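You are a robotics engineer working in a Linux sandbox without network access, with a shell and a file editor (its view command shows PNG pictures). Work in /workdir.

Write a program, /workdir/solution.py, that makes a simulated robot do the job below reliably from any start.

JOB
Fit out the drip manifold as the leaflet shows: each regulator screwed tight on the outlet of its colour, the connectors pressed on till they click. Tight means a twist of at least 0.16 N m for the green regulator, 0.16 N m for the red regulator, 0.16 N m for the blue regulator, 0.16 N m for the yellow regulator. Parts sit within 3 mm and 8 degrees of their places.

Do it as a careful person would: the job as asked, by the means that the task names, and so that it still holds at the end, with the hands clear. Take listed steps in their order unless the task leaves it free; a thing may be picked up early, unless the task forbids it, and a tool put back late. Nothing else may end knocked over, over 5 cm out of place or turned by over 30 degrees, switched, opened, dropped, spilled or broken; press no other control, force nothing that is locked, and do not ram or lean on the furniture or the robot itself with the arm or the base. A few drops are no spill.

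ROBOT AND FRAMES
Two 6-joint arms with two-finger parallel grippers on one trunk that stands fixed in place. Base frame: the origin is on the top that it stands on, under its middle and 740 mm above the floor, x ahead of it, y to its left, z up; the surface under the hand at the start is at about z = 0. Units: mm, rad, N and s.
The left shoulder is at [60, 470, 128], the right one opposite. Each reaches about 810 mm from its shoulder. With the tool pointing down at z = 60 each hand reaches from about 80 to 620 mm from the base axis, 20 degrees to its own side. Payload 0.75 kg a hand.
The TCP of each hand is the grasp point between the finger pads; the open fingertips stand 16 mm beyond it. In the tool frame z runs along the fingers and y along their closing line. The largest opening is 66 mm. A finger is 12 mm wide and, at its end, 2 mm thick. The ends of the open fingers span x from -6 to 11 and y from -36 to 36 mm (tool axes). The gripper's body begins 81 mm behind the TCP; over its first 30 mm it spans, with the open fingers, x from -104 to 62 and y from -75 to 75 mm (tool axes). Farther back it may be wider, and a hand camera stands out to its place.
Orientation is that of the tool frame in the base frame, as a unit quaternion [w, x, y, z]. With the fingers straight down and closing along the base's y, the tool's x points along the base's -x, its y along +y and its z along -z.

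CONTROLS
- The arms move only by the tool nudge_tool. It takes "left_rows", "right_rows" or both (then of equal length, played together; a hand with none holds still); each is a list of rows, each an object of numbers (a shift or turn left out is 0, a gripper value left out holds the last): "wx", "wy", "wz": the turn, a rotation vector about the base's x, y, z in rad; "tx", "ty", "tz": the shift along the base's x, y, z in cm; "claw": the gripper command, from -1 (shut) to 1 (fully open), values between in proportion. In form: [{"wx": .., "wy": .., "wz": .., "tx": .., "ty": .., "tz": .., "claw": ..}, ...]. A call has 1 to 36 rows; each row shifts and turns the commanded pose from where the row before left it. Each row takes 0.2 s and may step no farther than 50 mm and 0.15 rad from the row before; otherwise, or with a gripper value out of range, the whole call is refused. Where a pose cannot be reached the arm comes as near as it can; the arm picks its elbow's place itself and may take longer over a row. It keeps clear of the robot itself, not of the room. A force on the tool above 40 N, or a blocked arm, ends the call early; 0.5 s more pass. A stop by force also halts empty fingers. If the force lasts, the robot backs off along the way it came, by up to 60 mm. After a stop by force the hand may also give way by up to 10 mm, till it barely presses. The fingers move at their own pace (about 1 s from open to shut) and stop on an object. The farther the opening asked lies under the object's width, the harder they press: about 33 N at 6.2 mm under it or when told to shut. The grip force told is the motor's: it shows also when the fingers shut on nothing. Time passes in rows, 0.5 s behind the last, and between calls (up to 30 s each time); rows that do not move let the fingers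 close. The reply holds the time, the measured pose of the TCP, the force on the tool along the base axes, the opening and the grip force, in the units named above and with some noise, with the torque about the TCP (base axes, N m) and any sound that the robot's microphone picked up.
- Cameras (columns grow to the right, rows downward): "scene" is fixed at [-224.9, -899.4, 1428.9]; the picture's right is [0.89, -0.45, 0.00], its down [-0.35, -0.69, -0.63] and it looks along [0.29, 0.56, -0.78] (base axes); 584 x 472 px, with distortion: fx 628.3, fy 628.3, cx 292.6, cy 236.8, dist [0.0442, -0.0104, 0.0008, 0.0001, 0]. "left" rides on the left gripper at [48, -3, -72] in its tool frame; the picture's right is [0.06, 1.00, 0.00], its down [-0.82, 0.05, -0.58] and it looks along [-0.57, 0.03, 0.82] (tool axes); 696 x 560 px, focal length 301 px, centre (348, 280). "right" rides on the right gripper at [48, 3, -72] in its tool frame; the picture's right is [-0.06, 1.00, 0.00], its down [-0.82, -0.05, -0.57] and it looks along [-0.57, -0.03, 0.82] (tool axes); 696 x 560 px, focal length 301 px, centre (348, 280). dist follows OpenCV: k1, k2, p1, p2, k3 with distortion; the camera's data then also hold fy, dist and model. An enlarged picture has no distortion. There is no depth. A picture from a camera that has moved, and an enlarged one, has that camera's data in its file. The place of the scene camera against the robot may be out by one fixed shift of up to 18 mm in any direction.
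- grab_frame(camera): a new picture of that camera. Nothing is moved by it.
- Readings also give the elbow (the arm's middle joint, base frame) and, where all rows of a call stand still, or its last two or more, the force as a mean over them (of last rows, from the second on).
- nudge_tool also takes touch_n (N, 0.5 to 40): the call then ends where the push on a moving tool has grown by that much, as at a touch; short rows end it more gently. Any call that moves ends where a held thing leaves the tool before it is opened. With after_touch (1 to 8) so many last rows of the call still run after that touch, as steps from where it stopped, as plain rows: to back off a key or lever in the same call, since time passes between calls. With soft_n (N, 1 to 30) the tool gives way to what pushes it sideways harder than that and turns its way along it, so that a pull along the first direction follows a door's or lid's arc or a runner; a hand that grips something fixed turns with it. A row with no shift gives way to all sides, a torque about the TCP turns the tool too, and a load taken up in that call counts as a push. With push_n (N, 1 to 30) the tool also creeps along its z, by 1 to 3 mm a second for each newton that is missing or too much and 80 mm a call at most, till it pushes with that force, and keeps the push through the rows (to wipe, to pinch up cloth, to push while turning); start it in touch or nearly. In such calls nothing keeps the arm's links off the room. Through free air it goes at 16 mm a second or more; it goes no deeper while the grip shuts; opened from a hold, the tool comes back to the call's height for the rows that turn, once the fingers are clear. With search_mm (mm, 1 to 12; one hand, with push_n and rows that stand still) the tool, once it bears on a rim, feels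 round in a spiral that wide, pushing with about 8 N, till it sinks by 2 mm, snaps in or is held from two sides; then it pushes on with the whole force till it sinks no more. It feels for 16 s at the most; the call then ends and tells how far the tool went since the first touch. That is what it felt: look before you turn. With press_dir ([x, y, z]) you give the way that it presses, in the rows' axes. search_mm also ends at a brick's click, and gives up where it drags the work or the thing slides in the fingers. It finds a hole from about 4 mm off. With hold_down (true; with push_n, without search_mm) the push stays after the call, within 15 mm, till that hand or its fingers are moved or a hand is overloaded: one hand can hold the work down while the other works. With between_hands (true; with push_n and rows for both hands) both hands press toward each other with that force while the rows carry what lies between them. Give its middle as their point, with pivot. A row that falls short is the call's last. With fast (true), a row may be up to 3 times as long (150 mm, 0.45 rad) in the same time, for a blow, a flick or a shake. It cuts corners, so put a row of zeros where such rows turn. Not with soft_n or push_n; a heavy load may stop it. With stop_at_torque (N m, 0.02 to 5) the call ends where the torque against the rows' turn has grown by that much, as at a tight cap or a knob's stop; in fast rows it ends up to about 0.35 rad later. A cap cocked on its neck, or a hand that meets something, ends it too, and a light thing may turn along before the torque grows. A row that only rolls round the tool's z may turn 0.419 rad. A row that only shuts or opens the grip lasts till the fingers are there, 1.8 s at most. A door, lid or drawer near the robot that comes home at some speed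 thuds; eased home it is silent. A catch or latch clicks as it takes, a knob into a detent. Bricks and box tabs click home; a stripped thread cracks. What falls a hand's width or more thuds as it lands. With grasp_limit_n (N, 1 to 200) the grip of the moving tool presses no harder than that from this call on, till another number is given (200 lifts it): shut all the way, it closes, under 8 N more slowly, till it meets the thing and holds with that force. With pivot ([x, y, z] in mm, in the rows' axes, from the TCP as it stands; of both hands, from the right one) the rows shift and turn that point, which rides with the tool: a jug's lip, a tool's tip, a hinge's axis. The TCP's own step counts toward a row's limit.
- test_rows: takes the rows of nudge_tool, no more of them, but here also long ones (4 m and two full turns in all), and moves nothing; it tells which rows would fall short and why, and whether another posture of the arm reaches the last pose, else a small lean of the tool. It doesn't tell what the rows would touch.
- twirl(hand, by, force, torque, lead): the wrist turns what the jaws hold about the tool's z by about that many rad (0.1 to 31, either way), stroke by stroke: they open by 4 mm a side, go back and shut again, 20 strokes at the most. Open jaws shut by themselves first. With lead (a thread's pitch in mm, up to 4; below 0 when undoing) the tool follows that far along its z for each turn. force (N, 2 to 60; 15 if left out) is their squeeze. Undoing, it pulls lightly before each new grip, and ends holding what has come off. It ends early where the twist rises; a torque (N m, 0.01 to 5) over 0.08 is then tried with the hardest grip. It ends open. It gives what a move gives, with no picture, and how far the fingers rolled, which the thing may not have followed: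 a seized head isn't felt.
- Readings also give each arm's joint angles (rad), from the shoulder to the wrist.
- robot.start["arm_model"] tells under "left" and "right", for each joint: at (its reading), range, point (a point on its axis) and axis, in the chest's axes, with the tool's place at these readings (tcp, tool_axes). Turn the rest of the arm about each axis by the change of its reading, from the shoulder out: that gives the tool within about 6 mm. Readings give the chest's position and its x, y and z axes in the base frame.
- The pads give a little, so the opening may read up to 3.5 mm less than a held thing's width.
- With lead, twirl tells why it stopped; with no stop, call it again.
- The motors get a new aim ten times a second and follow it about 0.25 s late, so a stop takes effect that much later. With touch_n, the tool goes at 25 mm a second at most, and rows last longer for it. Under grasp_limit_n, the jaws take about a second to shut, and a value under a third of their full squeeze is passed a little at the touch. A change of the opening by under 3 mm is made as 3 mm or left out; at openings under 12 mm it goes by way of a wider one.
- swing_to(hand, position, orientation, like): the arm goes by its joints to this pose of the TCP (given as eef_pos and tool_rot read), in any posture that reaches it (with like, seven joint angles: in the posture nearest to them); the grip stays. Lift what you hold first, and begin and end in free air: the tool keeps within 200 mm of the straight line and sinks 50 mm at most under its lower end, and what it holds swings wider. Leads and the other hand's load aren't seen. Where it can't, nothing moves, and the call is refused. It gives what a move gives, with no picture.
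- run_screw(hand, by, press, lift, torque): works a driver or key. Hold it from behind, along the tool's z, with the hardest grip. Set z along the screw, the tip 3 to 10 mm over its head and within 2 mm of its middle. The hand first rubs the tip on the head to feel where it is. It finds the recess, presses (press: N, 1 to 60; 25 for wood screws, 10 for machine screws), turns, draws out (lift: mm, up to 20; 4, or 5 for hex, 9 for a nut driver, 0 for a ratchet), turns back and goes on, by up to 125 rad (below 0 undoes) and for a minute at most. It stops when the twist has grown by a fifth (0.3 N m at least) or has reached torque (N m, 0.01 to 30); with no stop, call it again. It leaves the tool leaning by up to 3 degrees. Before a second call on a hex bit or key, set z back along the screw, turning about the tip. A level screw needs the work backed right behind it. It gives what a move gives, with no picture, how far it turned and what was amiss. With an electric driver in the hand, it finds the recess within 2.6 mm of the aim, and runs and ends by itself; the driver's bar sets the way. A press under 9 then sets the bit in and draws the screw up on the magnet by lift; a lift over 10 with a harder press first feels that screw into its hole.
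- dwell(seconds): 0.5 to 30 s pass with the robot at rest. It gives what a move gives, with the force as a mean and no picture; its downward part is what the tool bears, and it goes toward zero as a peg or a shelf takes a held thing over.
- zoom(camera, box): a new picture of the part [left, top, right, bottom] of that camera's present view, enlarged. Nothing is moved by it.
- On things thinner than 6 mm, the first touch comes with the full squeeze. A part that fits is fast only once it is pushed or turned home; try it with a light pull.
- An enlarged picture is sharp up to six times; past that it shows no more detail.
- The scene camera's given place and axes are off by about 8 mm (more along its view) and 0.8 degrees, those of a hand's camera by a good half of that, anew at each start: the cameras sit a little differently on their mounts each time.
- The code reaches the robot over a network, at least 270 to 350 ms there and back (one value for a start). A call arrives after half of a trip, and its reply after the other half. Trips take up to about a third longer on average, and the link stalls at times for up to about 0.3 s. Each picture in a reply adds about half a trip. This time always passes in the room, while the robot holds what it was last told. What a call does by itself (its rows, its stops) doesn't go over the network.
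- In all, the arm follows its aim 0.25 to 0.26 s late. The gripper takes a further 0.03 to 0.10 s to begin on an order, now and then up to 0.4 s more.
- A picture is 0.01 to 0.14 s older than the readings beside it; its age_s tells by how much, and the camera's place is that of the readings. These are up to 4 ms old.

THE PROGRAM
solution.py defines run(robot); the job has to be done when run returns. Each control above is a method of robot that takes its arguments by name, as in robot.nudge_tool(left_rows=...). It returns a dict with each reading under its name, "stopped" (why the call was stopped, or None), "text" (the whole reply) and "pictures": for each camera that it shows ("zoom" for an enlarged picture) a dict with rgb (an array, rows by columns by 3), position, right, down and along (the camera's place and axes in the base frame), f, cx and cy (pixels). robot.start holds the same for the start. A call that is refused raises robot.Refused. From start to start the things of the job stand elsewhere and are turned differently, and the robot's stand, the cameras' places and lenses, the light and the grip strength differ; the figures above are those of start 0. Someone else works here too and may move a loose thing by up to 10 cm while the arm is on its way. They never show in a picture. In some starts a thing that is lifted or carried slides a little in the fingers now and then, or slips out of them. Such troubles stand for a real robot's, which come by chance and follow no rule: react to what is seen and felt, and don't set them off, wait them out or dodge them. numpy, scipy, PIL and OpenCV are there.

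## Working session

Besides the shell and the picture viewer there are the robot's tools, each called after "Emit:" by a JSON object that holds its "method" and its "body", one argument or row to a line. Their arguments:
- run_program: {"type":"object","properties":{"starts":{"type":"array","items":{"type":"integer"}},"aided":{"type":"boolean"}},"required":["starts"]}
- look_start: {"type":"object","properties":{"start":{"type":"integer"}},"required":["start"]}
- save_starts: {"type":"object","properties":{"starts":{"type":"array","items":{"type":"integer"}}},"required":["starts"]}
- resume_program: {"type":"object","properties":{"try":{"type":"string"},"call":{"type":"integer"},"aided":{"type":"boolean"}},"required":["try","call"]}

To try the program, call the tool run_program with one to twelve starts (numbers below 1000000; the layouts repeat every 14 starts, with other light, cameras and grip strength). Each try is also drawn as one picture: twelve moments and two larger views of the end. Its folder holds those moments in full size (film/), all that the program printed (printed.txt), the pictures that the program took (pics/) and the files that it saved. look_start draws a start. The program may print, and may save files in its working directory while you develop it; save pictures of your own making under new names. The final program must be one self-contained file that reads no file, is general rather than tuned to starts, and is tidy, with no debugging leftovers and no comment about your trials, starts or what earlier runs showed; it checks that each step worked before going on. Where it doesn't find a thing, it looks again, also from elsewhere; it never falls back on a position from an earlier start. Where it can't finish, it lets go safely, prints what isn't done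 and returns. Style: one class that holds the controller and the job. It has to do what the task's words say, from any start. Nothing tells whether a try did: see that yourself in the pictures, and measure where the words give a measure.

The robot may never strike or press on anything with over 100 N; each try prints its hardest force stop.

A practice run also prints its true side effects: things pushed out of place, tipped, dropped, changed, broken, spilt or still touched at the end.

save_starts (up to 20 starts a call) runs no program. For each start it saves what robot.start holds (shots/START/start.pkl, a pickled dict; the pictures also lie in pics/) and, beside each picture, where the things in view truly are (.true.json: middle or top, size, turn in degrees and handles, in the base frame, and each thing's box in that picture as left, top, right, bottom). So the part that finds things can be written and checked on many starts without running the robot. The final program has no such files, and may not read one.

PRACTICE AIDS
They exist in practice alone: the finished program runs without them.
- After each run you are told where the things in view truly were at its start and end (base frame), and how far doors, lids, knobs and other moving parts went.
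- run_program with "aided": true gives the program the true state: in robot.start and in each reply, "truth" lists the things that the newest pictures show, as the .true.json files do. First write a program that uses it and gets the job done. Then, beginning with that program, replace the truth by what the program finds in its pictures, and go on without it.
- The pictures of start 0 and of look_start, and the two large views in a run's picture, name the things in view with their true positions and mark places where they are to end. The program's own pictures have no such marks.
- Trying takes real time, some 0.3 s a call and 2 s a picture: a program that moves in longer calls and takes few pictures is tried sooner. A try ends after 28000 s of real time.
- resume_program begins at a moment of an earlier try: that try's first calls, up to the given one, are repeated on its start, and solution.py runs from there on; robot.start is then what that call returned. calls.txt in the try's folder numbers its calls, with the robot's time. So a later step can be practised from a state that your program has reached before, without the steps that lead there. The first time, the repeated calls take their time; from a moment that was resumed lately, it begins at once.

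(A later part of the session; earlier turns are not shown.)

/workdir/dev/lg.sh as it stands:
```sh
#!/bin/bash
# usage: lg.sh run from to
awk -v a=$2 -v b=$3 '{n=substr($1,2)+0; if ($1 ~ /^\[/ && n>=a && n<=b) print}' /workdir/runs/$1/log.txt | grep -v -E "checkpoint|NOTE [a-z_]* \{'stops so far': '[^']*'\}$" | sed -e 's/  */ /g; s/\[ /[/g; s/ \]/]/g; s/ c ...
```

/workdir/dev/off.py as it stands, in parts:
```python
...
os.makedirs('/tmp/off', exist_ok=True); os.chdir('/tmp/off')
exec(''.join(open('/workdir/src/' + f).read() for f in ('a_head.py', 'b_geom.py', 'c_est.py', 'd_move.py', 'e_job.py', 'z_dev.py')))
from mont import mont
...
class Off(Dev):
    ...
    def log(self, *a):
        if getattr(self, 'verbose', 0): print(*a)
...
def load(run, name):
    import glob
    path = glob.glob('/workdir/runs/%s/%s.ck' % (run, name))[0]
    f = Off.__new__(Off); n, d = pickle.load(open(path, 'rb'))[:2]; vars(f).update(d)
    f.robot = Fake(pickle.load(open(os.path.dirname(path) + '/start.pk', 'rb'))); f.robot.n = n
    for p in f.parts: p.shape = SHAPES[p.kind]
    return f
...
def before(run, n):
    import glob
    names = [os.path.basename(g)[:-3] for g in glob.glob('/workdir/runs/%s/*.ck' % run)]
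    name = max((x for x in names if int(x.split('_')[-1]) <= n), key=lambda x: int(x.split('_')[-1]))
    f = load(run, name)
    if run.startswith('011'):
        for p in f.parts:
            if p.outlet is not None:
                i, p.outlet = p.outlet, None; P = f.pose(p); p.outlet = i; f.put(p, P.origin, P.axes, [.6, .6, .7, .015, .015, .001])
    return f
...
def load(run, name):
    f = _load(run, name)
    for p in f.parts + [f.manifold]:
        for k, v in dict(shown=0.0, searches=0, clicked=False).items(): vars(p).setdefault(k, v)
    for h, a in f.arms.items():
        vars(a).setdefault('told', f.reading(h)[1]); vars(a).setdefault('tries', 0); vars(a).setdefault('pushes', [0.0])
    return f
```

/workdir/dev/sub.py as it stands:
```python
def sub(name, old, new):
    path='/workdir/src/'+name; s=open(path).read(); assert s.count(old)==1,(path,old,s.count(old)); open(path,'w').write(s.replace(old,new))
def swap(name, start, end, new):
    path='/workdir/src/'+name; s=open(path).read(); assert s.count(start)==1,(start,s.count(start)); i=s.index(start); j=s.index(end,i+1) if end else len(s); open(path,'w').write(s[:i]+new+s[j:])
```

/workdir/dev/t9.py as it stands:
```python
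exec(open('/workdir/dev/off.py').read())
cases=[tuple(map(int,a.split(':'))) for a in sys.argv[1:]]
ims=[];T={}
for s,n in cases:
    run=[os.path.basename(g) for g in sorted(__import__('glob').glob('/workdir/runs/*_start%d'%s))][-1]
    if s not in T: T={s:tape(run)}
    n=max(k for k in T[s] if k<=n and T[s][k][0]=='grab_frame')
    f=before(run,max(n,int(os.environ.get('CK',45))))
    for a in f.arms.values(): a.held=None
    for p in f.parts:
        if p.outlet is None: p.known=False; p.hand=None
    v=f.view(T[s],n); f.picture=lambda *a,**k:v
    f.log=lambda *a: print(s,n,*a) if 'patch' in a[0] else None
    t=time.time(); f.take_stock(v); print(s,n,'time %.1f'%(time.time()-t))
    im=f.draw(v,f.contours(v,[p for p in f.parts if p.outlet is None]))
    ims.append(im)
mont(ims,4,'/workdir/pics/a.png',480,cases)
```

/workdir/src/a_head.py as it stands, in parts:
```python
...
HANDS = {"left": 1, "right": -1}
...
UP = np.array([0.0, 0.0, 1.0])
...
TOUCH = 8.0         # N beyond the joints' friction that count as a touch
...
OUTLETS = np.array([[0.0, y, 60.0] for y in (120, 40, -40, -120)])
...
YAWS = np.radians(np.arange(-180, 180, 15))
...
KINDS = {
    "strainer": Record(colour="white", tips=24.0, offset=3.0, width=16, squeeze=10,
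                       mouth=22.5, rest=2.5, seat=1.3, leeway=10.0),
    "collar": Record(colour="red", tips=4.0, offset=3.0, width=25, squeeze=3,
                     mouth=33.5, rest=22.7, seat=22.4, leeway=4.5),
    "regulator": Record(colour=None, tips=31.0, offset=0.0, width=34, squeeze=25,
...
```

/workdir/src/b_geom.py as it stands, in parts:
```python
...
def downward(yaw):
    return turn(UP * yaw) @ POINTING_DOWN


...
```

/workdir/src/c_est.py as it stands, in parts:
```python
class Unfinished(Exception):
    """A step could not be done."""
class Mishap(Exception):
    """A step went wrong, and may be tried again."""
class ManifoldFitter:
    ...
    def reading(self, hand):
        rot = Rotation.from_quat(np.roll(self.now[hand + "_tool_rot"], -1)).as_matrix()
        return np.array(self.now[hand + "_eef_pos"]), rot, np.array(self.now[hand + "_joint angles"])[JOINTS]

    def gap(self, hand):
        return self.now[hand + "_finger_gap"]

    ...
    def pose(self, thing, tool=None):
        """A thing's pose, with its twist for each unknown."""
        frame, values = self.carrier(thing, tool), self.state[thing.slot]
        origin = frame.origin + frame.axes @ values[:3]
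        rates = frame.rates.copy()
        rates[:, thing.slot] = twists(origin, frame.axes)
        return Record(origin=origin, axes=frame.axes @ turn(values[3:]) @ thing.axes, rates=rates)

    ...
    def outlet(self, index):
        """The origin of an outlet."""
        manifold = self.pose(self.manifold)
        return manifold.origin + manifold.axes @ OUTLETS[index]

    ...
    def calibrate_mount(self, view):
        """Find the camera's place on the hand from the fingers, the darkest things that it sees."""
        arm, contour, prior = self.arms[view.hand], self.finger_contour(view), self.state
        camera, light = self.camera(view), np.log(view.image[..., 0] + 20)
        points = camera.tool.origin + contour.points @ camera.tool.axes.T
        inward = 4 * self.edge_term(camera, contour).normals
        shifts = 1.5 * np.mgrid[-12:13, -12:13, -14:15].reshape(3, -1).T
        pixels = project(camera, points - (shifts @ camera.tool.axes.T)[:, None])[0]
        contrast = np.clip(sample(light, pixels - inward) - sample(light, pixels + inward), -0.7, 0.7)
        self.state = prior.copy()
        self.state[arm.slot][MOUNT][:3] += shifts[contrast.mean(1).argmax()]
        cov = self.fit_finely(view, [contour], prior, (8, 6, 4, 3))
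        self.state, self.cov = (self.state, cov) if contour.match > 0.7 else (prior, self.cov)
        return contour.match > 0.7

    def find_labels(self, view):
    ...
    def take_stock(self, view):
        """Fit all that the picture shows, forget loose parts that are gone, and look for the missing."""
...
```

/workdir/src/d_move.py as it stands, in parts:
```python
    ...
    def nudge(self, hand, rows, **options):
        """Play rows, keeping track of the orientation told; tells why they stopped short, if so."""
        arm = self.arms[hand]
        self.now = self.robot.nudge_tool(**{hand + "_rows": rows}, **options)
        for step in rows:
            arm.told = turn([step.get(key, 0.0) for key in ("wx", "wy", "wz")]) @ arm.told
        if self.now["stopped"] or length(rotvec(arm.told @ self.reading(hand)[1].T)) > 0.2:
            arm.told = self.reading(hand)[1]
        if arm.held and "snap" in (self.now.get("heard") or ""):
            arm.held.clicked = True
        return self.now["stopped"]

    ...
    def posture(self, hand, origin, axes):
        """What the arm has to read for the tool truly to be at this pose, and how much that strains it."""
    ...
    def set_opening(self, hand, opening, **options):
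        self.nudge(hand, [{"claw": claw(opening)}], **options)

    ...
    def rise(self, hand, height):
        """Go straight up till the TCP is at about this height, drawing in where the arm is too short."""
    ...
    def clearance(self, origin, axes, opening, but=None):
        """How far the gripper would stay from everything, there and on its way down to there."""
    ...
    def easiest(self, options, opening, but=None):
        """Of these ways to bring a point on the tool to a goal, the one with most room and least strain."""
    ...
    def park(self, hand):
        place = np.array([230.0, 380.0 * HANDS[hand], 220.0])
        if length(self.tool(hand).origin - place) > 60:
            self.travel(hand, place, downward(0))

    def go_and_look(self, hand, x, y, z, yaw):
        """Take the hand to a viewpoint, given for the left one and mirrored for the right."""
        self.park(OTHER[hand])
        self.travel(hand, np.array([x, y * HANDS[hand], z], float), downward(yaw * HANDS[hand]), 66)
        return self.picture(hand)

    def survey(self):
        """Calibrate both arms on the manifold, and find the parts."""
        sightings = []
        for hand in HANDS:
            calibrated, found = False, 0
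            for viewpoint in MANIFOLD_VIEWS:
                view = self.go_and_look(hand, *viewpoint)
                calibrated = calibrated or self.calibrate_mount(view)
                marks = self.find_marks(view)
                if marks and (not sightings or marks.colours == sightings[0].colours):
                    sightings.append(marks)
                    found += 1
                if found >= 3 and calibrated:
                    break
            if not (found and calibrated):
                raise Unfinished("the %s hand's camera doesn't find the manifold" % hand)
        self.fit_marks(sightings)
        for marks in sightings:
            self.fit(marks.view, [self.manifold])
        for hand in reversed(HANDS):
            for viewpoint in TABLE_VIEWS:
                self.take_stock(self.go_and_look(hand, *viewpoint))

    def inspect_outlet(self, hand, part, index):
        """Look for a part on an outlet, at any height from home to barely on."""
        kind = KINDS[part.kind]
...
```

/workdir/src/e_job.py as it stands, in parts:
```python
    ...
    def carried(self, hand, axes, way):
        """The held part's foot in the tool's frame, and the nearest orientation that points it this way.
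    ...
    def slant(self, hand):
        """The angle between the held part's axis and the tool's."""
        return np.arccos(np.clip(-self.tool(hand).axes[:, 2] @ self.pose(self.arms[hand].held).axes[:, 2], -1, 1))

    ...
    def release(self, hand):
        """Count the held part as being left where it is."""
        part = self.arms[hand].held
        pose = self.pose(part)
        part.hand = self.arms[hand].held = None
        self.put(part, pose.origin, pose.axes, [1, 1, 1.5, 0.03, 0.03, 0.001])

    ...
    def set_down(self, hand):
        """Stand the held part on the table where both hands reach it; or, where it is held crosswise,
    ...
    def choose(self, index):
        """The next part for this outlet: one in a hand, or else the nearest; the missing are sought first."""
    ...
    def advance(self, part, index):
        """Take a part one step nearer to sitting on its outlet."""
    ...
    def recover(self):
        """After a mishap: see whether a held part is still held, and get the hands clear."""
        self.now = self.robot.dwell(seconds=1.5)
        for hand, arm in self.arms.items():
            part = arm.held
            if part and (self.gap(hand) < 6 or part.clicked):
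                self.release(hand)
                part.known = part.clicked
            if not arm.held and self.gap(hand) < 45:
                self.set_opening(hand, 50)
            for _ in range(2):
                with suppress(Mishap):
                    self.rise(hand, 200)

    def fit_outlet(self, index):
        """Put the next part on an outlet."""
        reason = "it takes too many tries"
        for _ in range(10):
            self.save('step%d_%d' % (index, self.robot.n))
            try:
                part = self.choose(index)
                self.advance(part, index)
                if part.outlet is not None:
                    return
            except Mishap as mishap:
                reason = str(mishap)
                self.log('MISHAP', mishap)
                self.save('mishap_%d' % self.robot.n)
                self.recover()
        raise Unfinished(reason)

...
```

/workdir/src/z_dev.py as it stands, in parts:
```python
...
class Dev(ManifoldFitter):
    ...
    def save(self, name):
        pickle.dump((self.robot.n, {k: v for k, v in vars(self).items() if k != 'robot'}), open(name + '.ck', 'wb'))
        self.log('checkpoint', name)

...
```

```bash
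cd /workdir; ls runs/012_start13/*.ck | tr '\n' ' '; time CK=50 python3 dev/t9.py 12:39 11:39 11:48 11:61 11:80 11:141 12:48 13:39 2>&1 | cut -c1-150
```

```text
runs/012_start13/step2_110.ck runs/012_start13/step2_56.ck runs/012_start13/step2_80.ck 12 39    patch regulator blue [381. 317.] 0.83 1.00 [429.51 295.16   4.39] [0. 0. 1.] 3.0
12 39    patch regulator blue [381. 317.] 0.83 1.00 [429.51 295.16   4.39] [0. 0. 1.] 3.0
12 39    patch connector dark [382. 285.] 0.36 0.59 [383.64 298.45   9.  ] [0. 0. 1.] 3.0
12 39    patch collar red [382. 285.] 0.30 0.68 [402.44 303.19   9.  ] [0. 0. 1.] 3.0
12 39    patch regulator red [382. 285.] 0.75 1.00 [360.1  295.05   6.16] [-0. -0.  1.] 3.0
12 39    patch connector dark [389. 269.] 0.38 1.00 [362.75 302.97   9.  ] [0. 0. 1.] 3.0
12 39    patch regulator green [389. 269.] 0.76 1.00 [357.65 295.49   6.51] [ 0. -0.  1.] 3.0
12 39    patch regulator green [389. 269.] 0.76 1.00 [357.65 295.49   6.51] [ 0. -0.  1.] 3.0
12 39    patch connector dark [393. 200.] 0.33 1.00 [289.42 296.2    9.  ] [0. 0. 1.] 0.1
12 39    patch regulator yellow [393. 200.] 0.53 1.00 [286.29 295.47   9.  ] [0. 0. 1.] 0.1
12 39    patch regulator yellow [393. 200.] 0.53 1.00 [286.29 295.47   9.  ] [0. 0. 1.] 0.1
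12 39    patch connector dark [417.  98.] 0.36 1.00 [210.2  302.08   9.  ] [0. 0. 1.] 3.0
12 39    patch collar red [417.  98.] 0.26 1.00 [211.55 307.15   9.  ] [0. 0. 1.] 3.0
12 39    patch regulator red [417.  98.] 0.63 1.00 [215.55 295.49   8.99] [-0. -0.  1.] 0.1
12 39    patch regulator red [417.  98.] 0.63 1.00 [215.55 295.49   8.99] [-0. -0.  1.] 0.1
12 39    patch strainer white [310. 304.] 0.48 1.00 [425.51 220.24   9.  ] [0. 0. 1.] 0.1
12 39    patch strainer white [316. 239.] 0.69 1.00 [355.51 220.59   8.99] [-0.  0.  1.] 0.1
12 39    patch strainer white [316. 239.] 0.69 1.00 [355.51 220.59   8.99] [-0.  0.  1.] 0.1
12 39    patch strainer white [312.  85.] 0.71 1.00 [214.02 220.95   9.  ] [ 0. -0.  1.] 0.1
12 39    patch strainer white [312.  85.] 0.71 1.00 [214.02 220.95   9.  ] [ 0. -0.  1.] 0.1
12 39    patch connector dark [226. 111.] 0.24 1.00 [224.59 164.06  27.  ] [0. 0. 1.] 4.0
12 39    patch strainer white [312. 180.] 0.73 1.00 [284.04 220.83   8.99] [-0.  0.  1.] 0.1
12 39    patch strainer white [312. 180.] 0.73 1.00 [284.04 220.83   8.99] [-0.  0.  1.] 0.1
12 39    patch connector dark [113. 112.] 0.31 1.00 [230.8   82.13  27.  ] [0. 0. 1.] 4.0
12 39    patch connector dark [600.   9.] 0.23 0.97 [148.02 417.08  -0.  ] [0. 0. 1.] 0.1
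12 39 time 5.4
11 39    patch regulator blue [416. 279.] 0.83 1.00 [360.58 342.18   5.36] [-0. -0.  1.] 3.0
11 39    patch connector dark [416. 279.] 0.36 1.00 [380.87 338.59   9.  ] [0. 0. 1.] 3.0
11 39    patch regulator green [416. 279.] 0.83 1.00 [360.58 342.18   5.36] [-0. -0.  1.] 3.0
11 39    patch regulator green [416. 279.] 0.83 1.00 [360.58 342.18   5.36] [-0. -0.  1.] 3.0
11 39    patch regulator blue [420. 314.] 0.89 1.00 [431.26 342.4    4.84] [0. 0. 1.] 3.0
11 39    patch regulator blue [420. 314.] 0.89 1.00 [431.26 342.4    4.84] [0. 0. 1.] 3.0
11 39    patch connector dark [451. 190.] 0.28 1.00 [286.69 352.23   9.  ] [0. 0. 1.] 3.0
11 39    patch regulator yellow [451. 190.] 0.69 1.00 [287.45 342.58   9.  ] [ 0. -0.  1.] 0.1
11 39    patch regulator yellow [451. 190.] 0.69 1.00 [287.45 342.58   9.  ] [ 0. -0.  1.] 0.1
11 39    patch connector dark [481.  86.] 0.34 1.00 [209.45 355.62   9.  ] [0. 0. 1.] 3.0
11 39    patch collar red [481.  86.] 0.27 1.00 [209.91 365.87   9.  ] [0. 0. 1.] 3.0
11 39    patch regulator red [481.  86.] 0.70 1.00 [217.   343.88   8.09] [-0. -0.  1.] 3.0
11 39    patch regulator red [481.  86.] 0.70 1.00 [217.   343.88   8.09] [-0. -0.  1.] 3.0
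11 39    patch strainer white [351. 289.] 0.47 1.00 [425.09 267.74   9.  ] [ 0. -0.  1.] 0.1
11 39    patch strainer white [353. 236.] 0.68 1.00 [355.43 267.62   9.  ] [ 0. -0.  1.] 0.1
11 39    patch strainer white [353. 236.] 0.68 1.00 [355.43 267.62   9.  ] [ 0. -0.  1.] 0.1
11 39    patch connector dark [271. 106.] 0.00 1.00 [226.69 205.63  27.  ] [0. 0. 1.] 4.0
11 39    patch strainer white [355. 176.] 0.66 1.00 [285.47 268.05   8.99] [-0. -0.  1.] 0.1
11 39    patch strainer white [355. 176.] 0.66 1.00 [285.47 268.05   8.99] [-0. -0.  1.] 0.1
11 39    patch connector dark [156. 108.] 0.32 1.00 [231.82 125.25  27.  ] [0. 0. 1.] 4.0
11 39    patch strainer white [156. 108.] 0.48 0.00 [215.62 135.1   17.76] [-0.  0.  1.] 4.0
11 39    patch strainer white [363.  80.] 0.88 1.00 [214.83 268.4    9.  ] [-0. -0.  1.] 0.1
11 39    patch strainer white [363.  80.] 0.88 1.00 [214.83 268.4    9.  ] [-0. -0.  1.] 0.1
11 39    patch connector dark [272.  73.] 0.00 1.00 [206.83 207.89  27.  ] [0. 0. 1.] 4.0
11 39 time 4.7
11 48    patch connector dark [408. 174.] 0.34 1.00 [350.83 347.77   9.  ] [0. 0. 1.] 3.0
11 48    patch regulator green [408. 174.] 0.65 1.00 [356.09 341.86   9.  ] [-0.  0.  1.] 0.1
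11 48    patch regulator green [408. 174.] 0.65 1.00 [356.09 341.86   9.  ] [-0.  0.  1.] 0.1
11 48    patch connector dark [358. 259.] 0.35 1.00 [440.53 339.78   9.  ] [0. 0. 1.] 3.0
11 48    patch regulator blue [358. 259.] 0.79 1.00 [428.4  341.7    6.71] [-0. -0.  1.] 3.0
11 48    patch regulator blue [358. 259.] 0.79 1.00 [428.4  341.7    6.71] [-0. -0.  1.] 3.0
11 48    patch strainer white [300. 208.] 0.68 1.00 [426.37 266.36   8.99] [-0. -0.  1.] 0.1
11 48    patch strainer white [300. 208.] 0.68 1.00 [426.37 266.36   8.99] [-0. -0.  1.] 0.1
11 48    patch connector dark [458.  71.] 0.30 1.00 [275.04 348.46   9.  ] [0. 0. 1.] 3.0
11 48    patch regulator yellow [458.  71.] 0.64 1.00 [285.29 342.14   9.  ] [-0. -0.  1.] 0.1
11 48    patch regulator yellow [458.  71.] 0.64 1.00 [285.29 342.14   9.  ] [-0. -0.  1.] 0.1
11 48    patch strainer white [321. 130.] 0.72 1.00 [354.31 267.18   9.  ] [ 0. -0.  1.] 0.1
11 48    patch strainer white [321. 130.] 0.72 1.00 [354.31 267.18   9.  ] [ 0. -0.  1.] 0.1
11 48    patch strainer white [342.  47.] 0.90 1.00 [284.77 267.57   8.99] [0. 0. 1.] 0.1
11 48    patch strainer white [342.  47.] 0.90 1.00 [284.77 267.57   8.99] [0. 0. 1.] 0.1
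11 48 time 2.3
11 61    patch connector dark [601. 208.] 0.25 1.00 [302.25 353.05   9.  ] [0. 0. 1.] 3.0
11 61    patch regulator yellow [601. 208.] 0.85 1.00 [288.34 343.62   7.68] [-0.  0.  1.] 3.0
11 61    patch regulator yellow [601. 208.] 0.85 1.00 [288.34 343.62   7.68] [-0.  0.  1.] 3.0
11 61    patch connector dark [654. 116.] 0.28 1.00 [229.16 354.45   9.  ] [0. 0. 1.] 3.0
11 61    patch collar red [654. 116.] 0.28 1.00 [231.12 379.21   9.  ] [0. 0. 1.] 3.0
11 61    patch regulator red [654. 116.] 0.87 0.99 [219.11 345.08   7.29] [-0.  0.  1.] 3.0
11 61    patch regulator red [654. 116.] 0.87 0.99 [219.11 345.08   7.29] [-0.  0.  1.] 3.0
11 61    patch strainer white [501. 178.] 0.56 1.00 [288.77 267.73   8.99] [-0.  0.  1.] 0.1
11 61    patch strainer white [501. 178.] 0.56 1.00 [288.77 267.73   8.99] [-0.  0.  1.] 0.1
11 61    patch strainer white [530.  92.] 0.61 1.00 [218.26 267.62   9.  ] [0. 0. 1.] 0.1
11 61    patch strainer white [530.  92.] 0.61 1.00 [218.26 267.62   9.  ] [0. 0. 1.] 0.1
11 61    patch strainer white [330. 108.] 0.76 0.50 [262.98 102.14  25.68] [-1.    0.01 -0.  ] 4.0
11 61    patch connector dark [330. 108.] 0.49 0.67 [207.03 108.    44.19] [ 1.    0.04 -0.01] 4.0
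11 61    patch connector dark [125.  97.] 0.32 1.00 [234.25 -34.68  27.  ] [0. 0. 1.] 4.0
11 61    patch regulator green [567. 231.] 0.00 1.00 [325.51 326.37   9.  ] [0. 0. 1.] 3.0
11 61    patch collar red [ 21. 226.] 0.82 1.00 [ 353.68 -218.67    9.  ] [ 0. -0.  1.] 0.1
11 61    patch collar red [ 21. 226.] 0.82 1.00 [ 353.68 -218.67    9.  ] [ 0. -0.  1.] 0.1
11 61    patch connector dark [445. 108.] 0.24 1.00 [230.83 185.73  27.  ] [0. 0. 1.] 4.0
11 61    patch strainer white [329. 187.] 0.65 0.24 [275.92 102.57  23.37] [ 1.   -0.02 -0.  ] 4.0
11 61    patch connector dark [16. 94.] 0.57 0.33 [ 264.84 -122.62   40.82] [-1.   -0.03 -0.  ] 4.0
11 61 time 6.0
11 79    patch regulator blue [352. 307.] 0.86 1.00 [428.68 341.88   5.52] [ 0. -0.  1.] 3.0
11 79    patch regulator blue [352. 307.] 0.86 1.00 [428.68 341.88   5.52] [ 0. -0.  1.] 3.0
11 79    patch connector dark [348. 176.] 0.33 1.00 [287.12 339.25   9.  ] [0. 0. 1.] 0.1
11 79    patch regulator yellow [348. 176.] 0.55 1.00 [285.05 342.61   8.99] [-0.  0.  1.] 0.1
11 79    patch regulator yellow [348. 176.] 0.55 1.00 [285.05 342.61   8.99] [-0.  0.  1.] 0.1
11 79    patch connector dark [342. 256.] 0.37 1.00 [365.43 337.24   9.  ] [0. 0. 1.] 3.0
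11 79    patch regulator green [342. 256.] 0.74 1.00 [357.62 341.79   7.26] [0. 0. 1.] 3.0
11 79    patch regulator green [342. 256.] 0.74 1.00 [357.62 341.79   7.26] [0. 0. 1.] 3.0
11 79    patch strainer white [278. 227.] 0.61 1.00 [356.23 266.41   8.99] [0. 0. 1.] 0.1
11 79    patch strainer white [278. 227.] 0.61 1.00 [356.23 266.41   8.99] [0. 0. 1.] 0.1
11 79    patch connector dark [361.  66.] 0.28 1.00 [209.98 344.5    9.  ] [0. 0. 1.] 0.1
11 79    patch collar red [361.  66.] 0.40 1.00 [209.56 345.74   9.  ] [0. 0. 1.] 0.1
11 79    patch regulator red [361.  66.] 0.53 1.00 [214.56 343.12   8.98] [-0. -0.  1.] 0.1
11 79    patch regulator red [361.  66.] 0.53 1.00 [214.56 343.12   8.98] [-0. -0.  1.] 0.1
11 79    patch strainer white [285. 282.] 0.56 1.00 [423.75 267.69   9.  ] [ 0. -0.  1.] 0.1
11 79    patch strainer white [285. 282.] 0.56 1.00 [423.75 267.69   9.  ] [ 0. -0.  1.] 0.1
11 79    patch strainer white [268. 160.] 0.59 1.00 [283.76 267.96   8.99] [-0.  0.  1.] 0.1
11 79    patch strainer white [268. 160.] 0.59 1.00 [283.76 267.96   8.99] [-0.  0.  1.] 0.1
11 79    patch connector dark [44. 87.] 0.62 0.33 [203.24 117.03  53.7 ] [ 1.   -0.1   0.01] 4.0
11 79    patch strainer white [44. 87.] 0.41 1.00 [232.61 119.57  27.  ] [0. 0. 1.] 4.0
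11 79    patch strainer white [259.  54.] 0.77 1.00 [213.06 268.28   8.99] [-0. -0.  1.] 0.1
11 79    patch strainer white [259.  54.] 0.77 1.00 [213.06 268.28   8.99] [-0. -0.  1.] 0.1
11 79    patch connector dark [168.  85.] 0.00 1.00 [225.36 214.85  27.  ] [0. 0. 1.] 4.0
11 79 time 7.5
11 141    patch strainer white [476. 102.] 0.65 1.00 [138.11  11.84   7.17] [-0.61 -0.79 -0.01] 0.1
11 141    patch strainer white [476. 102.] 0.65 1.00 [138.11  11.84   7.17] [-0.61 -0.79 -0.01] 0.1
11 141    patch connector dark [180. 231.] 0.96 1.00 [ 212.27 -282.49    8.99] [-0. -0.  1.] 0.1
11 141    patch connector dark [180. 231.] 0.96 1.00 [ 212.27 -282.49    8.99] [-0. -0.  1.] 0.1
11 141    patch collar red [263. 224.] 0.98 1.00 [ 212.73 -216.9     9.  ] [ 0. -0.  1.] 0.1
11 141    patch collar red [263. 224.] 0.98 1.00 [ 212.73 -216.9     9.  ] [ 0. -0.  1.] 0.1
11 141    patch collar red [274. 278.] 0.98 1.00 [ 282.96 -217.06    8.99] [ 0. -0.  1.] 0.1
11 141    patch collar red [274. 278.] 0.98 1.00 [ 282.96 -217.06    8.99] [ 0. -0.  1.] 0.1
11 141    patch collar red [282. 321.] 0.84 1.00 [ 353.64 -217.55    8.99] [ 0. -0.  1.] 0.1
11 141    patch collar red [282. 321.] 0.84 1.00 [ 353.64 -217.55    8.99] [ 0. -0.  1.] 0.1
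11 141    patch connector dark [318. 241.] 0.61 0.00 [ 250.29 -152.72   59.68] [ 0.05  1.   -0.01] 4.0
11 141    patch connector dark [411. 238.] 0.53 0.22 [214.23 -32.22  41.8 ] [-0.05 -1.    0.01] 4.0
11 141    patch strainer white [411. 238.] 0.37 1.00 [224.49 -60.91  27.  ] [0. 0. 1.] 4.0
11 141    patch connector dark [578. 228.] 0.52 0.22 [211.77 103.03  33.14] [-0.02 -1.   -0.01] 4.0
11 141    patch connector dark [677. 223.] 0.24 0.44 [214.36 158.17  27.  ] [0. 0. 1.] 4.0
11 141    patch connector dark [ 18. 156.] 0.34 0.78 [ 135.55 -394.42   -0.  ] [0. 0. 1.] 0.1
11 141    patch connector dark [41. 79.] 0.00 1.00 [  84.51 -339.17   -0.  ] [0. 0. 1.] 0.1
11 141 time 4.5
12 48    patch connector dark [319. 237.] 0.36 1.00 [435.28 289.34   9.  ] [0. 0. 1.] 3.0
12 48    patch regulator blue [319. 237.] 0.70 1.00 [427.96 293.54   8.99] [-0. -0.  1.] 0.1
12 48    patch regulator blue [319. 237.] 0.70 1.00 [427.96 293.54   8.99] [-0. -0.  1.] 0.1
12 48    patch connector dark [355. 155.] 0.42 1.00 [360.   294.88   9.  ] [ 0. -0.  1.] 0.1
12 48    patch regulator green [355. 155.] 0.62 1.00 [357.26 293.95   9.  ] [-0.  0.  1.] 0.1
12 48    patch regulator green [355. 155.] 0.62 1.00 [357.26 293.95   9.  ] [-0.  0.  1.] 0.1
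12 48    patch strainer white [273. 106.] 0.72 1.00 [356.76 219.05   8.99] [-0.  0.  1.] 0.1
12 48    patch strainer white [273. 106.] 0.72 1.00 [356.76 219.05   8.99] [-0.  0.  1.] 0.1
12 48    patch connector dark [401.  33.] 0.30 1.00 [275.52 295.19   9.  ] [0. 0. 1.] 3.0
12 48    patch strainer white [259. 189.] 0.50 0.69 [425.72 219.47   9.  ] [ 0. -0.  1.] 0.1
12 48    patch connector dark [395.  64.] 0.32 1.00 [291.81 298.67   9.  ] [0. 0. 1.] 0.1
12 48    patch regulator yellow [395.  64.] 0.65 1.00 [287.35 294.6    8.99] [ 0. -0.  1.] 0.1
12 48    patch regulator yellow [395.  64.] 0.65 1.00 [287.35 294.6    8.99] [ 0. -0.  1.] 0.1
12 48    patch strainer white [287.  11.] 0.77 0.22 [285.8  215.21   9.  ] [-0.  0.  1.] 0.1
12 48 time 2.9
Traceback (most recent call last):
  File "/workdir/dev/t9.py", line 8, in <module>
    f=before(run,max(n,int(os.environ.get('CK',45))))
  File "<string>", line 51, in before
ValueError: max() iterable argument is empty
real	0m34.495s
user	1m3.675s
sys	0m0.314s
```

```bash
cd /workdir; dev/lg.sh 012_start11 205 300 170 | grep -v -E "^\S+ \S+ (fit|try)" | head -90
```

```text
[205 307] glide r [-8.1 -212.44 3.74] -> [0.31 -0.37 -14.69] [-0.94 -1.29 0.04] F [1.2, 2.6, 0.4] 
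[206 309] glide r [0.31 -0.37 -90.83] -> [-2.52 -0.12 -5.26] [-0.85 0.07 0.17] F [0.8, -0.3, 1.2] 
[207 309] hold [26.21 -0.06 4.32] [-56.77 0.13] gap 15.1 0.72
[208 311] glide r [-3.3 1.44 -18.97] -> [0.77 0.24 0.84] [0.3 0.07 -0.08] F [0.5, -0.4, 2.3] 
[209 311] hold [26.24 -0.06 4.25] [-56.77 0.13] gap 15.1 0.70
[210 313] glide r [0.75 0.29 -6.9] -> [0.55 -0.65 -0.21] [0.11 -0.09 -0.45] F [0.5, 1.1, 2.3] 
[211 315] glide r [0.55 -0.65 -4.27] -> [0.3 0.27 0.37] [-0.14 -0.05 0.02] F [0.3, -0.2, 2.0] 
[212 316] glide r [0.3 0.27 -4.06] -> [-0. 0.35 -0.26] [-0.14 -0.09 0.32] F [-0.6, -0.2, 4.4] 
[213 317] glide r [-0. 0.35 -4.06] -> [-0.31 -0.41 -2.2] [-0.14 0.08 0.16] F [-2.9, -4.3, 15.5] 
[214 319] grip r 40 -> 37.7 0.1
[215 320] glide r [0. 0. 38.84] -> [-9.1 4.97 10.74] [0.75 0.62 -0.56] F [-0.1, 0.6, -3.4] 
[216 320] PICK strainer white [125.8 -196.96 8.1] [0. -1. -0.01] for 3
[216 320] best grip right x [-0. 1. 0.] room 20.0 cost 14.0
[217 323] glide r [0. 0. 79.32] -> [-1.58 -0.87 0.3] [0.02 -0.02 0.15] F [0.8, 0.7, -1.7] 
[218 329] glide r [-1.29 -15.61 -9.7] -> [-1.37 -2.62 -5.26] [1.67 -0.59 0.02] F [0.0, -0.2, 1.0] 
[219 330] glide r [-1.37 -2.62 -56.65] -> [-0.46 1.3 -2.27] [0.16 -0.06 -0.02] F [1.3, -0.2, 1.5] 
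[221 330] best grip right x [0.01 -0.81 0.59] room 14.3 cost -1.0
[222 334] glide r [0. 0. 59.43] -> [1.86 3.23 6.93] [0.94 -0.26 0.1] F [0.9, 0.9, -1.5] 
[223 339] glide r [0.72 32.45 -3.07] -> [-0.37 -2.06 -3.07] [1.89 -0.53 0.43] F [-0.7, -4.1, -0.4] 
[224 341] glide r [-0.37 -2.06 -57.55] -> [-1.98 -2.09 -3.64] [-0.03 -0.11 -0.22] F [-0.5, -0.1, 1.0] 
[227 344] glide r [-1.78 -2.4 -19.07] -> [0.44 -0.59 0.86] [-0.17 0.06 0.01] F [1.5, 0.5, 2.8] 
[229 346] glide r [0.33 -0.39 -5.79] -> [0.21 0.28 -0.19] [-0.22 0.08 0.06] F [1.1, 1.8, 1.9] 
[230 347] glide r [0.21 0.28 -3.56] -> [0.62 0.89 0.89] [0.39 -0.04 0.] F [-0.1, -1.0, 1.9] 
[231 349] glide r [0.62 0.89 -7.19] -> [0.13 -0.66 -0.79] [0.05 -0.09 -0.1] F [0.4, 0.6, 0.9] 
[232 350] glide r [0.13 -0.66 -4.66] -> [0.16 -0.31 -0.67] [-0.16 -0.15 -0.28] F [-0.1, 1.1, 1.3] 
[233 351] glide r [0.16 -0.31 -3.09] -> [-0.05 0.56 0.1] [-0.32 0.29 0.07] F [0.2, 0.6, 2.0] 
[234 353] glide r [-0.05 0.56 -5.05] -> [0.36 1.67 1.12] [0.47 0.03 0.14] F [-0.1, -2.5, 1.8] 
[235 355] grip r 0 -> 15.1 9.4
[235 355] picked right [22.65 0. 23.23] [-46.95 -0.08]
[235 355] SET DOWN right slant 0.96
[236 359] glide r [0. 0. 142.83] -> [0.75 -1.57 7.8] [0.96 -0.04 0.34] F [-0.3, -0.3, -1.7] 
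[237 362] glide r [2.46 189.45 -2.2] -> [-1.41 -0.61 -7.13] [-0.95 0.57 -0.23] F [1.0, -0.1, 0.2] 
[238 364] glide r [-1.41 -0.61 -89.91] -> [-5.3 5.94 6.22] [2.11 0.6 1.61] F [-0.6, 0.0, 1.4] 
[239 364] hold [22.03 -0.07 24.1] [-46.58 -0.09] gap 15.1 0.59
[240 368] glide r [-4.47 4.13 -12.38] -> [-4.98 5.23 6.45] [2.23 0.57 1.27] F [0.2, 0.5, 2.6] 
[241 368] hold [21.89 -0.07 24.22] [-46.08 -0.11] gap 15.1 0.61
[242 370] glide r [-5.18 5.56 -2.49] -> [-2.91 6.01 5.31] [2.13 0.64 0.68] F [-0.8, -3.4, 4.6] 
[243 371] glide r [-2.91 6.01 -0.21] -> [-3.55 2.3 0.25] [1.6 0.59 0.75] F [-1.1, -4.3, 12.0] 
[244 373] glide r [-3.55 2.3 -0.16] -> [-4.08 1.69 2.96] [1.51 0.59 0.83] F [-1.2, -2.4, 10.7] 
[245 374] glide r [-4.08 1.69 -0.16] -> [-4.27 1.26 2.66] [1.51 0.56 0.79] F [0.8, 0.9, 12.1] 
[246 376] glide r [-4.27 1.26 -0.16] -> [-4.16 2.37 3.23] [1.88 0.75 0.69] F [-0.4, 2.1, 11.5] 
[247 377] glide r [-4.16 2.37 -0.19] -> [-4.07 3.91 5.36] [2.25 0.72 1.02] F [0.1, 2.8, 14.4] 
[248 379] glide r [-4.07 3.91 -0.22] -> [-4.18 4.2 0.03] [1.24 0.38 1.03] F [-0.1, -5.6, 23.3] 
[249 380] NOTE {} stopped in row 3 (right hand): the force on the tool passed its limit at 42 N (the reading
[249 380] glide r [-4.18 4.2 -0.13] -> [-3.78 3.98 -0.35] [1.09 0.38 1.03] F [-0.9, -1.7, 0.5] stopped in row 3 (right hand): the force on the tool passed its limit at 42
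[249 380] MISHAP stopped in row 3 (right hand): the force on the tool passed its limit at 42 N (the readings are from after the stop)
[251 386] glide r [0. 0. 194.17] -> [0.38 -0.18 11.06] [0.88 -0.22 -0.19] F [0.0, 0.0, -4.0] 
[251 386] SET DOWN right slant 0.93
[252 388] glide r [-3.54 3.7 -52.1] -> [-1.54 -1.68 -14.2] [-1.37 0.96 -0.46] F [1.0, 0.7, 1.1] 
[253 390] glide r [-1.54 -1.68 -97.05] -> [-5.84 5.93 4.92] [1.86 0.37 1.96] F [0.1, 0.4, 1.4] 
[254 390] hold [13.38 0. 11.83] [-52.08 -0.2] gap 15.1 0.57
[254 390] MISHAP the strainer has tipped in the fingers
[256 397] glide r [0. 0. 151.89] -> [1.85 -0.38 12.96] [1.66 -0.59 -0.16] F [-0.1, 0.5, -2.9] 
[256 397] SET DOWN right slant 1.14
[257 399] glide r [-3.3 6.75 -64.98] -> [-4.75 1.6 -7.84] [0.92 1.61 0.77] F [-0.6, 1.6, 1.5] 
[258 401] glide r [-4.75 1.6 -90.81] -> [-4.5 3.57 6.24] [1.8 -0.07 1.15] F [0.2, 0.8, 2.5] 
[259 401] hold [13.79 -0.01 11.43] [-51.98 -0.22] gap 15.1 0.55
[260 404] glide r [-4.84 4.28 -12.3] -> [-0.45 5.56 8.5] [2.34 -0.22 0.47] F [-0.1, 0.3, 1.6] 
[261 404] hold [13.48 0.02 11.62] [-51.88 -0.27] gap 15.1 0.52
[262 407] glide r [-0.59 5.18 -1.74] -> [-0.75 4.14 5.25] [2.11 0.38 0.24] F [-1.0, -4.5, 6.6] 
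[263 409] glide r [-0.75 4.14 -0.16] -> [-1.55 3.08 -0.46] [1.68 0.27 0.56] F [-3.9, -18.1, 30.0] 
[264 410] grip r 40 -> 40.1 0.0
[265 412] glide r [0. 0. 57.52] -> [0.61 5.1 27.78] [4.16 0.22 0.34] F [0.1, 1.3, -3.2] 
[266 413] glide r [0.61 5.1 20.78] -> [-1.47 4.81 7.38] [2.7 0.14 0.61] F [0.5, 0.9, -2.8] 
[267 413] PICK strainer white [127.55 -0.68 -0.48] [-0. 0. 1.] for 3
[267 413] best grip right x [-1. -0. -0.] room 19.8 cost -1.0
[268 416] glide r [0. 0. 81.46] -> [-7.16 1.72 5.61] [1.43 0.62 1.57] F [0.6, 1.2, -2.3] 
[269 421] glide r [-6.63 15.39 -4.39] -> [-3.4 -0.79 -8.79] [1.26 1.74 -0.26] F [-1.5, -5.6, -1.8] 
[270 422] glide r [-3.4 -0.79 -59.27] -> [1.22 -1.53 -5.14] [-0.04 0.45 -0.12] F [0.6, 0.1, 1.6] 
[272 425] glide r [0.08 -0.47 -20.16] -> [0.03 0.04 1.66] [-0.17 -0.11 -0.07] F [-0.1, 0.1, 2.7] 
[274 427] glide r [0.2 0.11 -5.85] -> [0.27 -0.26 -0.32] [-0.11 -0.23 -0.2] F [0.5, 0.9, 1.1] 
[275 428] glide r [0.27 -0.26 -3.64] -> [0.28 0.8 -0.31] [-0. -0.35 0.13] F [0.5, 1.0, 1.9] 
[276 429] glide r [0.28 0.8 -5.59] -> [-1.26 0.86 -0.01] [0.23 0.2 0.22] F [0.6, 0.2, 2.2] 
[277 430] glide r [-1.26 0.86 -3.37] -> [-0.59 -0.29 0.29] [-0. 0.19 0.31] F [-0.4, 1.5, 1.9] 
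[278 432] glide r [-0.59 -0.29 -5.01] -> [0.35 -0.01 -0.16] [-0. -0.16 -0.17] F [-0.7, 0.0, 1.9] 
[279 433] glide r [0.35 -0.01 -1.41] -> [0.43 -0.02 1.18] [-0.23 -0.03 -0.19] F [0.1, 0.0, 2.3] 
[280 435] grip r 0 -> 15.1 9.2
[280 435] picked right [2.38 0. 37.01] [0.16 0.]
[280 435] MOUNT right 3 [264.72 -100.05 69.]
[281 438] glide r [0. 0. 124.79] -> [0.38 -1.11 14.01] [1.51 -0.13 -0.05] F [-0.5, 1.2, -2.5] 
[282 440] glide r [138.23 -101.32 13.23] -> [-2.29 -1.52 -7.41] [-0.39 -0.24 0.37] F [2.1, 4.9, 0.1] 
[283 440] hold [2.19 -0.01 37.68] [0.12 -0.06] gap 15.1 0.69
[284 443] glide r [-2.86 -1.53 -18.78] -> [1.29 1.43 -0.17] [-0.36 -0.45 0.04] F [2.6, 4.6, 0.8] 
[285 443] hold [2.25 0. 37.61] [0.07 -0.08] gap 15.1 0.72
[286 445] glide r [1.55 1.65 -7.64] -> [0.48 0.59 -4.96] [-0.57 0.38 -0.24] F [1.3, 1.8, 0.9] 
[287 446] glide r [0.48 0.59 -6.59] -> [0.48 -0.45 -3.5] [-0.58 0.48 -0.26] F [-0.6, -0.8, 1.3] 
[288 448] glide r [0.48 -0.45 -5.35] -> [0.77 0.04 -0.29] [-0.02 0.12 0.07] F [-0.5, 0.0, 1.7] 
[289 449] glide r [0.77 0.04 -3.32] -> [0.39 -0.21 -0.94] [-0.13 0.12 0.05] F [0.8, 0.2, 1.4] 
[290 450] glide r [0.39 -0.21 -5.] -> [0.49 -0.51 0.88] [0.43 -0.24 0.04] F [0.4, -0.4, 1.6] 
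[291 451] glide r [0.49 -0.51 -4.99] -> [0.37 -0.17 0.49] [0.2 -0.13 -0.11] F [-0.8, -0.1, 2.5] 
```

```bash
cd /workdir; cat > /tmp/t.py <<'E'
exec(open('/workdir/dev/off.py').read())
f=load('012_start11','step3_251')
hand='right'; part=f.arms[hand].held; side=-1
print(f.reading(hand)[2], f.slant(hand))
way, height, across = UP, 0.0, (0, 30, -30, 60, -60, 130 * side, 200 * side)
options=[]
for yaw in YAWS:
    point, axes = f.carried(hand, downward(yaw), way)
    options += [Record(hand=hand, point=point, axes=axes, base=downward(yaw), yaw=yaw,cost=3 * abs(yaw) + number,
                       goal=np.array([f.pose(f.manifold).origin[0] - 138, y, height])) for number, y in enumerate(across)]
t=time.time(); spot=f.easiest(options,40); print(time.time()-t)
print(spot.yaw,spot.goal,spot.room,spot.cost,spot.axes[:,2], f.posture(hand, spot.goal-spot.axes@spot.point, spot.axes).joints)
for o in options:
    if abs(o.goal[1])<1:
        P=f.posture(hand,o.goal-o.axes@o.point,o.axes); print('%.2f'%o.yaw,o.axes[:,2],'%.1f'%f.clearance(o.goal-o.axes@o.point,o.axes,40),P.joints,'%.1f'%P.strain)
E
python3 /tmp/t.py
```

```text
[ 1.28 -0.09  2.03  0.61  0.4  -0.66] 0.9343135237987163
1.2258317470550537
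0.2617993877991494 [ 126.73 -130.      0.  ] 10.232099820195192 5.785398163397448 [ 0.78  0.21 -0.59] [ 1.81  0.27  2.29 -1.16  1.07  2.5 ]
-3.14 [-0.8   0.   -0.59] -18.4 [ 1.06  0.84  1.2   0.82  1.67 -2.17] 0.1
-2.88 [-0.78 -0.21 -0.59] -17.2 [ 1.11  0.98  0.91  0.73  1.91 -2.22] 0.0
-2.62 [-0.7  -0.4  -0.59] -12.6 [ 1.16  1.17  0.53  0.66  2.19 -2.27] 41.7
-2.36 [-0.57 -0.57 -0.59] -8.0 [ 1.22  1.39  0.1   0.59  2.48 -2.36] 139.5
-2.09 [-0.4  -0.7  -0.59] 0.1 [ 1.29  1.21  0.45  0.25  2.4  -2.79] 122.8
-1.83 [-0.21 -0.78 -0.59] 10.3 [ 1.35  1.24  0.4   0.07  2.45 -3.03] 158.8
-1.57 [-0.   -0.8  -0.59] 10.3 [ 1.42  1.43  0.01 -0.14  2.64  2.97] 210.5
-1.31 [ 0.21 -0.78 -0.59] 7.3 [ 1.49  1.42  0.03 -0.39  2.58  2.65] 176.7
-1.05 [ 0.4  -0.7  -0.59] -8.6 [ 1.55  1.26  0.35 -0.54  2.32  2.46] 83.4
-0.79 [ 0.57 -0.57 -0.59] -25.9 [ 1.61  1.09  0.7  -0.62  2.07  2.38] 13.4
-0.52 [ 0.7  -0.4  -0.59] -26.0 [ 1.66  0.92  1.03 -0.7   1.82  2.32] 0.1
-0.26 [ 0.78 -0.21 -0.59] -39.7 [ 1.7   0.79  1.3  -0.8   1.58  2.27] 0.0
0.00 [ 0.8  -0.   -0.59] -39.7 [ 1.73  0.66  1.54 -0.92  1.35  2.24] 0.0
0.26 [ 0.78  0.21 -0.59] -39.8 [ 1.73  0.55  1.76 -1.08  1.13  2.22] 0.2
0.52 [ 0.7   0.4  -0.59] -26.2 [ 1.71  0.45  1.95 -1.29  0.9   2.24] 0.1
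0.79 [ 0.57  0.57 -0.59] -26.2 [ 1.65  0.37  2.1   1.55 -0.65 -0.83] 130.0
1.05 [ 0.4   0.7  -0.59] -8.8 [ 1.55  0.31  2.22  1.09 -0.45 -0.63] 105.1
1.31 [ 0.21  0.78 -0.59] 7.0 [ 1.42  0.28  2.27  0.33 -0.32 -0.15] 92.4
1.57 [ 0.    0.8  -0.59] 10.3 [ 1.28  0.29  2.26  2.54  0.4  -2.65] 123.6
1.83 [-0.21  0.78 -0.59] 10.3 [ 1.16  0.33  2.18  1.9   0.56 -2.29] 44.0
2.09 [-0.4   0.7  -0.59] -0.2 [ 1.07  0.4   2.05  1.52  0.77 -2.16] 2.0
2.36 [-0.57  0.57 -0.59] -6.5 [ 1.03  0.49  1.88  1.26  0.99 -2.11] 0.1
2.62 [-0.7   0.4  -0.59] -12.7 [ 1.02  0.59  1.68  1.08  1.21 -2.11] 0.1
2.88 [-0.78  0.21 -0.59] -20.5 [ 1.03  0.71  1.45  0.93  1.44 -2.13] 0.1
```

```bash
cd /workdir; cp -r src src_v3; cat > /tmp/e5.py <<'E'
from sub import sub, swap
swap('e_job.py', '    def fit_outlet(self, index):', None, '''    def persist(self, step, *arguments, tries=3):
        """Repeat a step till it tells that it is done, recovering from each mishap."""
        reason = "it takes too many tries"
        for _ in range(tries):
            self.save('step_%d' % self.robot.n)
            try:
                if step(*arguments):
                    return
            except Mishap as mishap:
                reason = str(mishap)
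                self.log('MISHAP', mishap)
                self.save('mishap_%d' % self.robot.n)
                self.recover()
        raise Unfinished(reason)

    def fit_next(self, index):
        """One step toward the next part being on this outlet; tells whether it now is."""
        part = self.choose(index)
        self.advance(part, index)
        return part.outlet is not None

    def clear(self, hand):
        """Set down what a hand still holds, and take it away from the work."""
        if self.arms[hand].held:
            self.set_down(hand)
        self.park(hand)
        return True

    def clear_hands(self):
        for hand in sorted(HANDS, key=lambda hand: not self.arms[hand].held):
            try:
                self.persist(self.clear, hand)
            except Unfinished as reason:
                print("Not done: clearing the %s hand: %s." % (hand, reason))
                self.let_go(hand)

    def let_go(self, hand):
        """The last resort: lower a held part till it bears on something, and open the fingers."""
        if self.arms[hand].held:
            with suppress(Mishap):
                self.nudge(hand, [{"tz": -1.0}] * 30, touch_n=TOUCH)
                self.release(hand)
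                self.set_opening(hand, 66)
                self.rise(hand, 200)

    def work(self):
        """Do the leaflet's steps in their order, each on all outlets, the inner ones first."""
        try:
            self.persist(self.survey)
        except Unfinished as reason:
            print("Nothing is done: %s." % reason)
            return
        outlets = sorted(range(len(OUTLETS)), key=lambda index: abs(self.outlet(index)[1] - self.chest[1]))
        for kind in KINDS:
            for index in list(outlets):
                try:
                    self.persist(self.fit_next, index, tries=10)
                except Unfinished as reason:
                    print("Not done: the %s outlet, from its %s on: %s." % (self.outlet_colours[index], kind, reason))
                    outlets.remove(index)
                    self.clear_hands()
        self.clear_hands()
''')
sub('d_move.py', '''                self.take_stock(self.go_and_look(hand, *viewpoint))

    def inspect_outlet''', '''                self.take_stock(self.go_and_look(hand, *viewpoint))
        return True

    def inspect_outlet''')
sub('d_move.py', '''        self.now = self.robot.nudge_tool(**{hand + "_rows": rows}, **options)
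''', '''        try:
            self.now = self.robot.nudge_tool(**{hand + "_rows": rows}, **options)
        except self.robot.Refused as refusal:
            raise Mishap("a move was refused (%s)" % refusal) from refusal
''')
sub('e_job.py', '''            if not arm.held and self.gap(hand) < 45:
                self.set_opening(hand, 50)
            for _ in range(2):
                with suppress(Mishap):
                    self.rise(hand, 200)
''', '''            for _ in range(2):
                with suppress(Mishap):
                    if not arm.held and self.gap(hand) < 45:
                        self.set_opening(hand, 50)
                    self.rise(hand, 200)
''')
sub('c_est.py', '''        self.state, self.cov = (self.state, cov) if contour.match > 0.7 else (prior, self.cov)
        return contour.match > 0.7
''', '''        found = contour.match > 0.7
        self.state, self.cov = (self.state, cov) if found else (prior, self.cov)
        return found
''')
E
PYTHONPATH=dev python3 /tmp/e5.py && sed -i "s/name = max((x for x in names if int(x.split('_')\[-1\]) <= n)/name = max((x for x in names if int(x.split('_')[-1]) <= n)/" dev/off.py && dev/build.sh full.py; free -m
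```

```text
1728 /workdir/solution.py
               total        used        free      shared  buff/cache   available
Mem:            3984         313        3394          13         507        3671
Swap:              0           0           0
```

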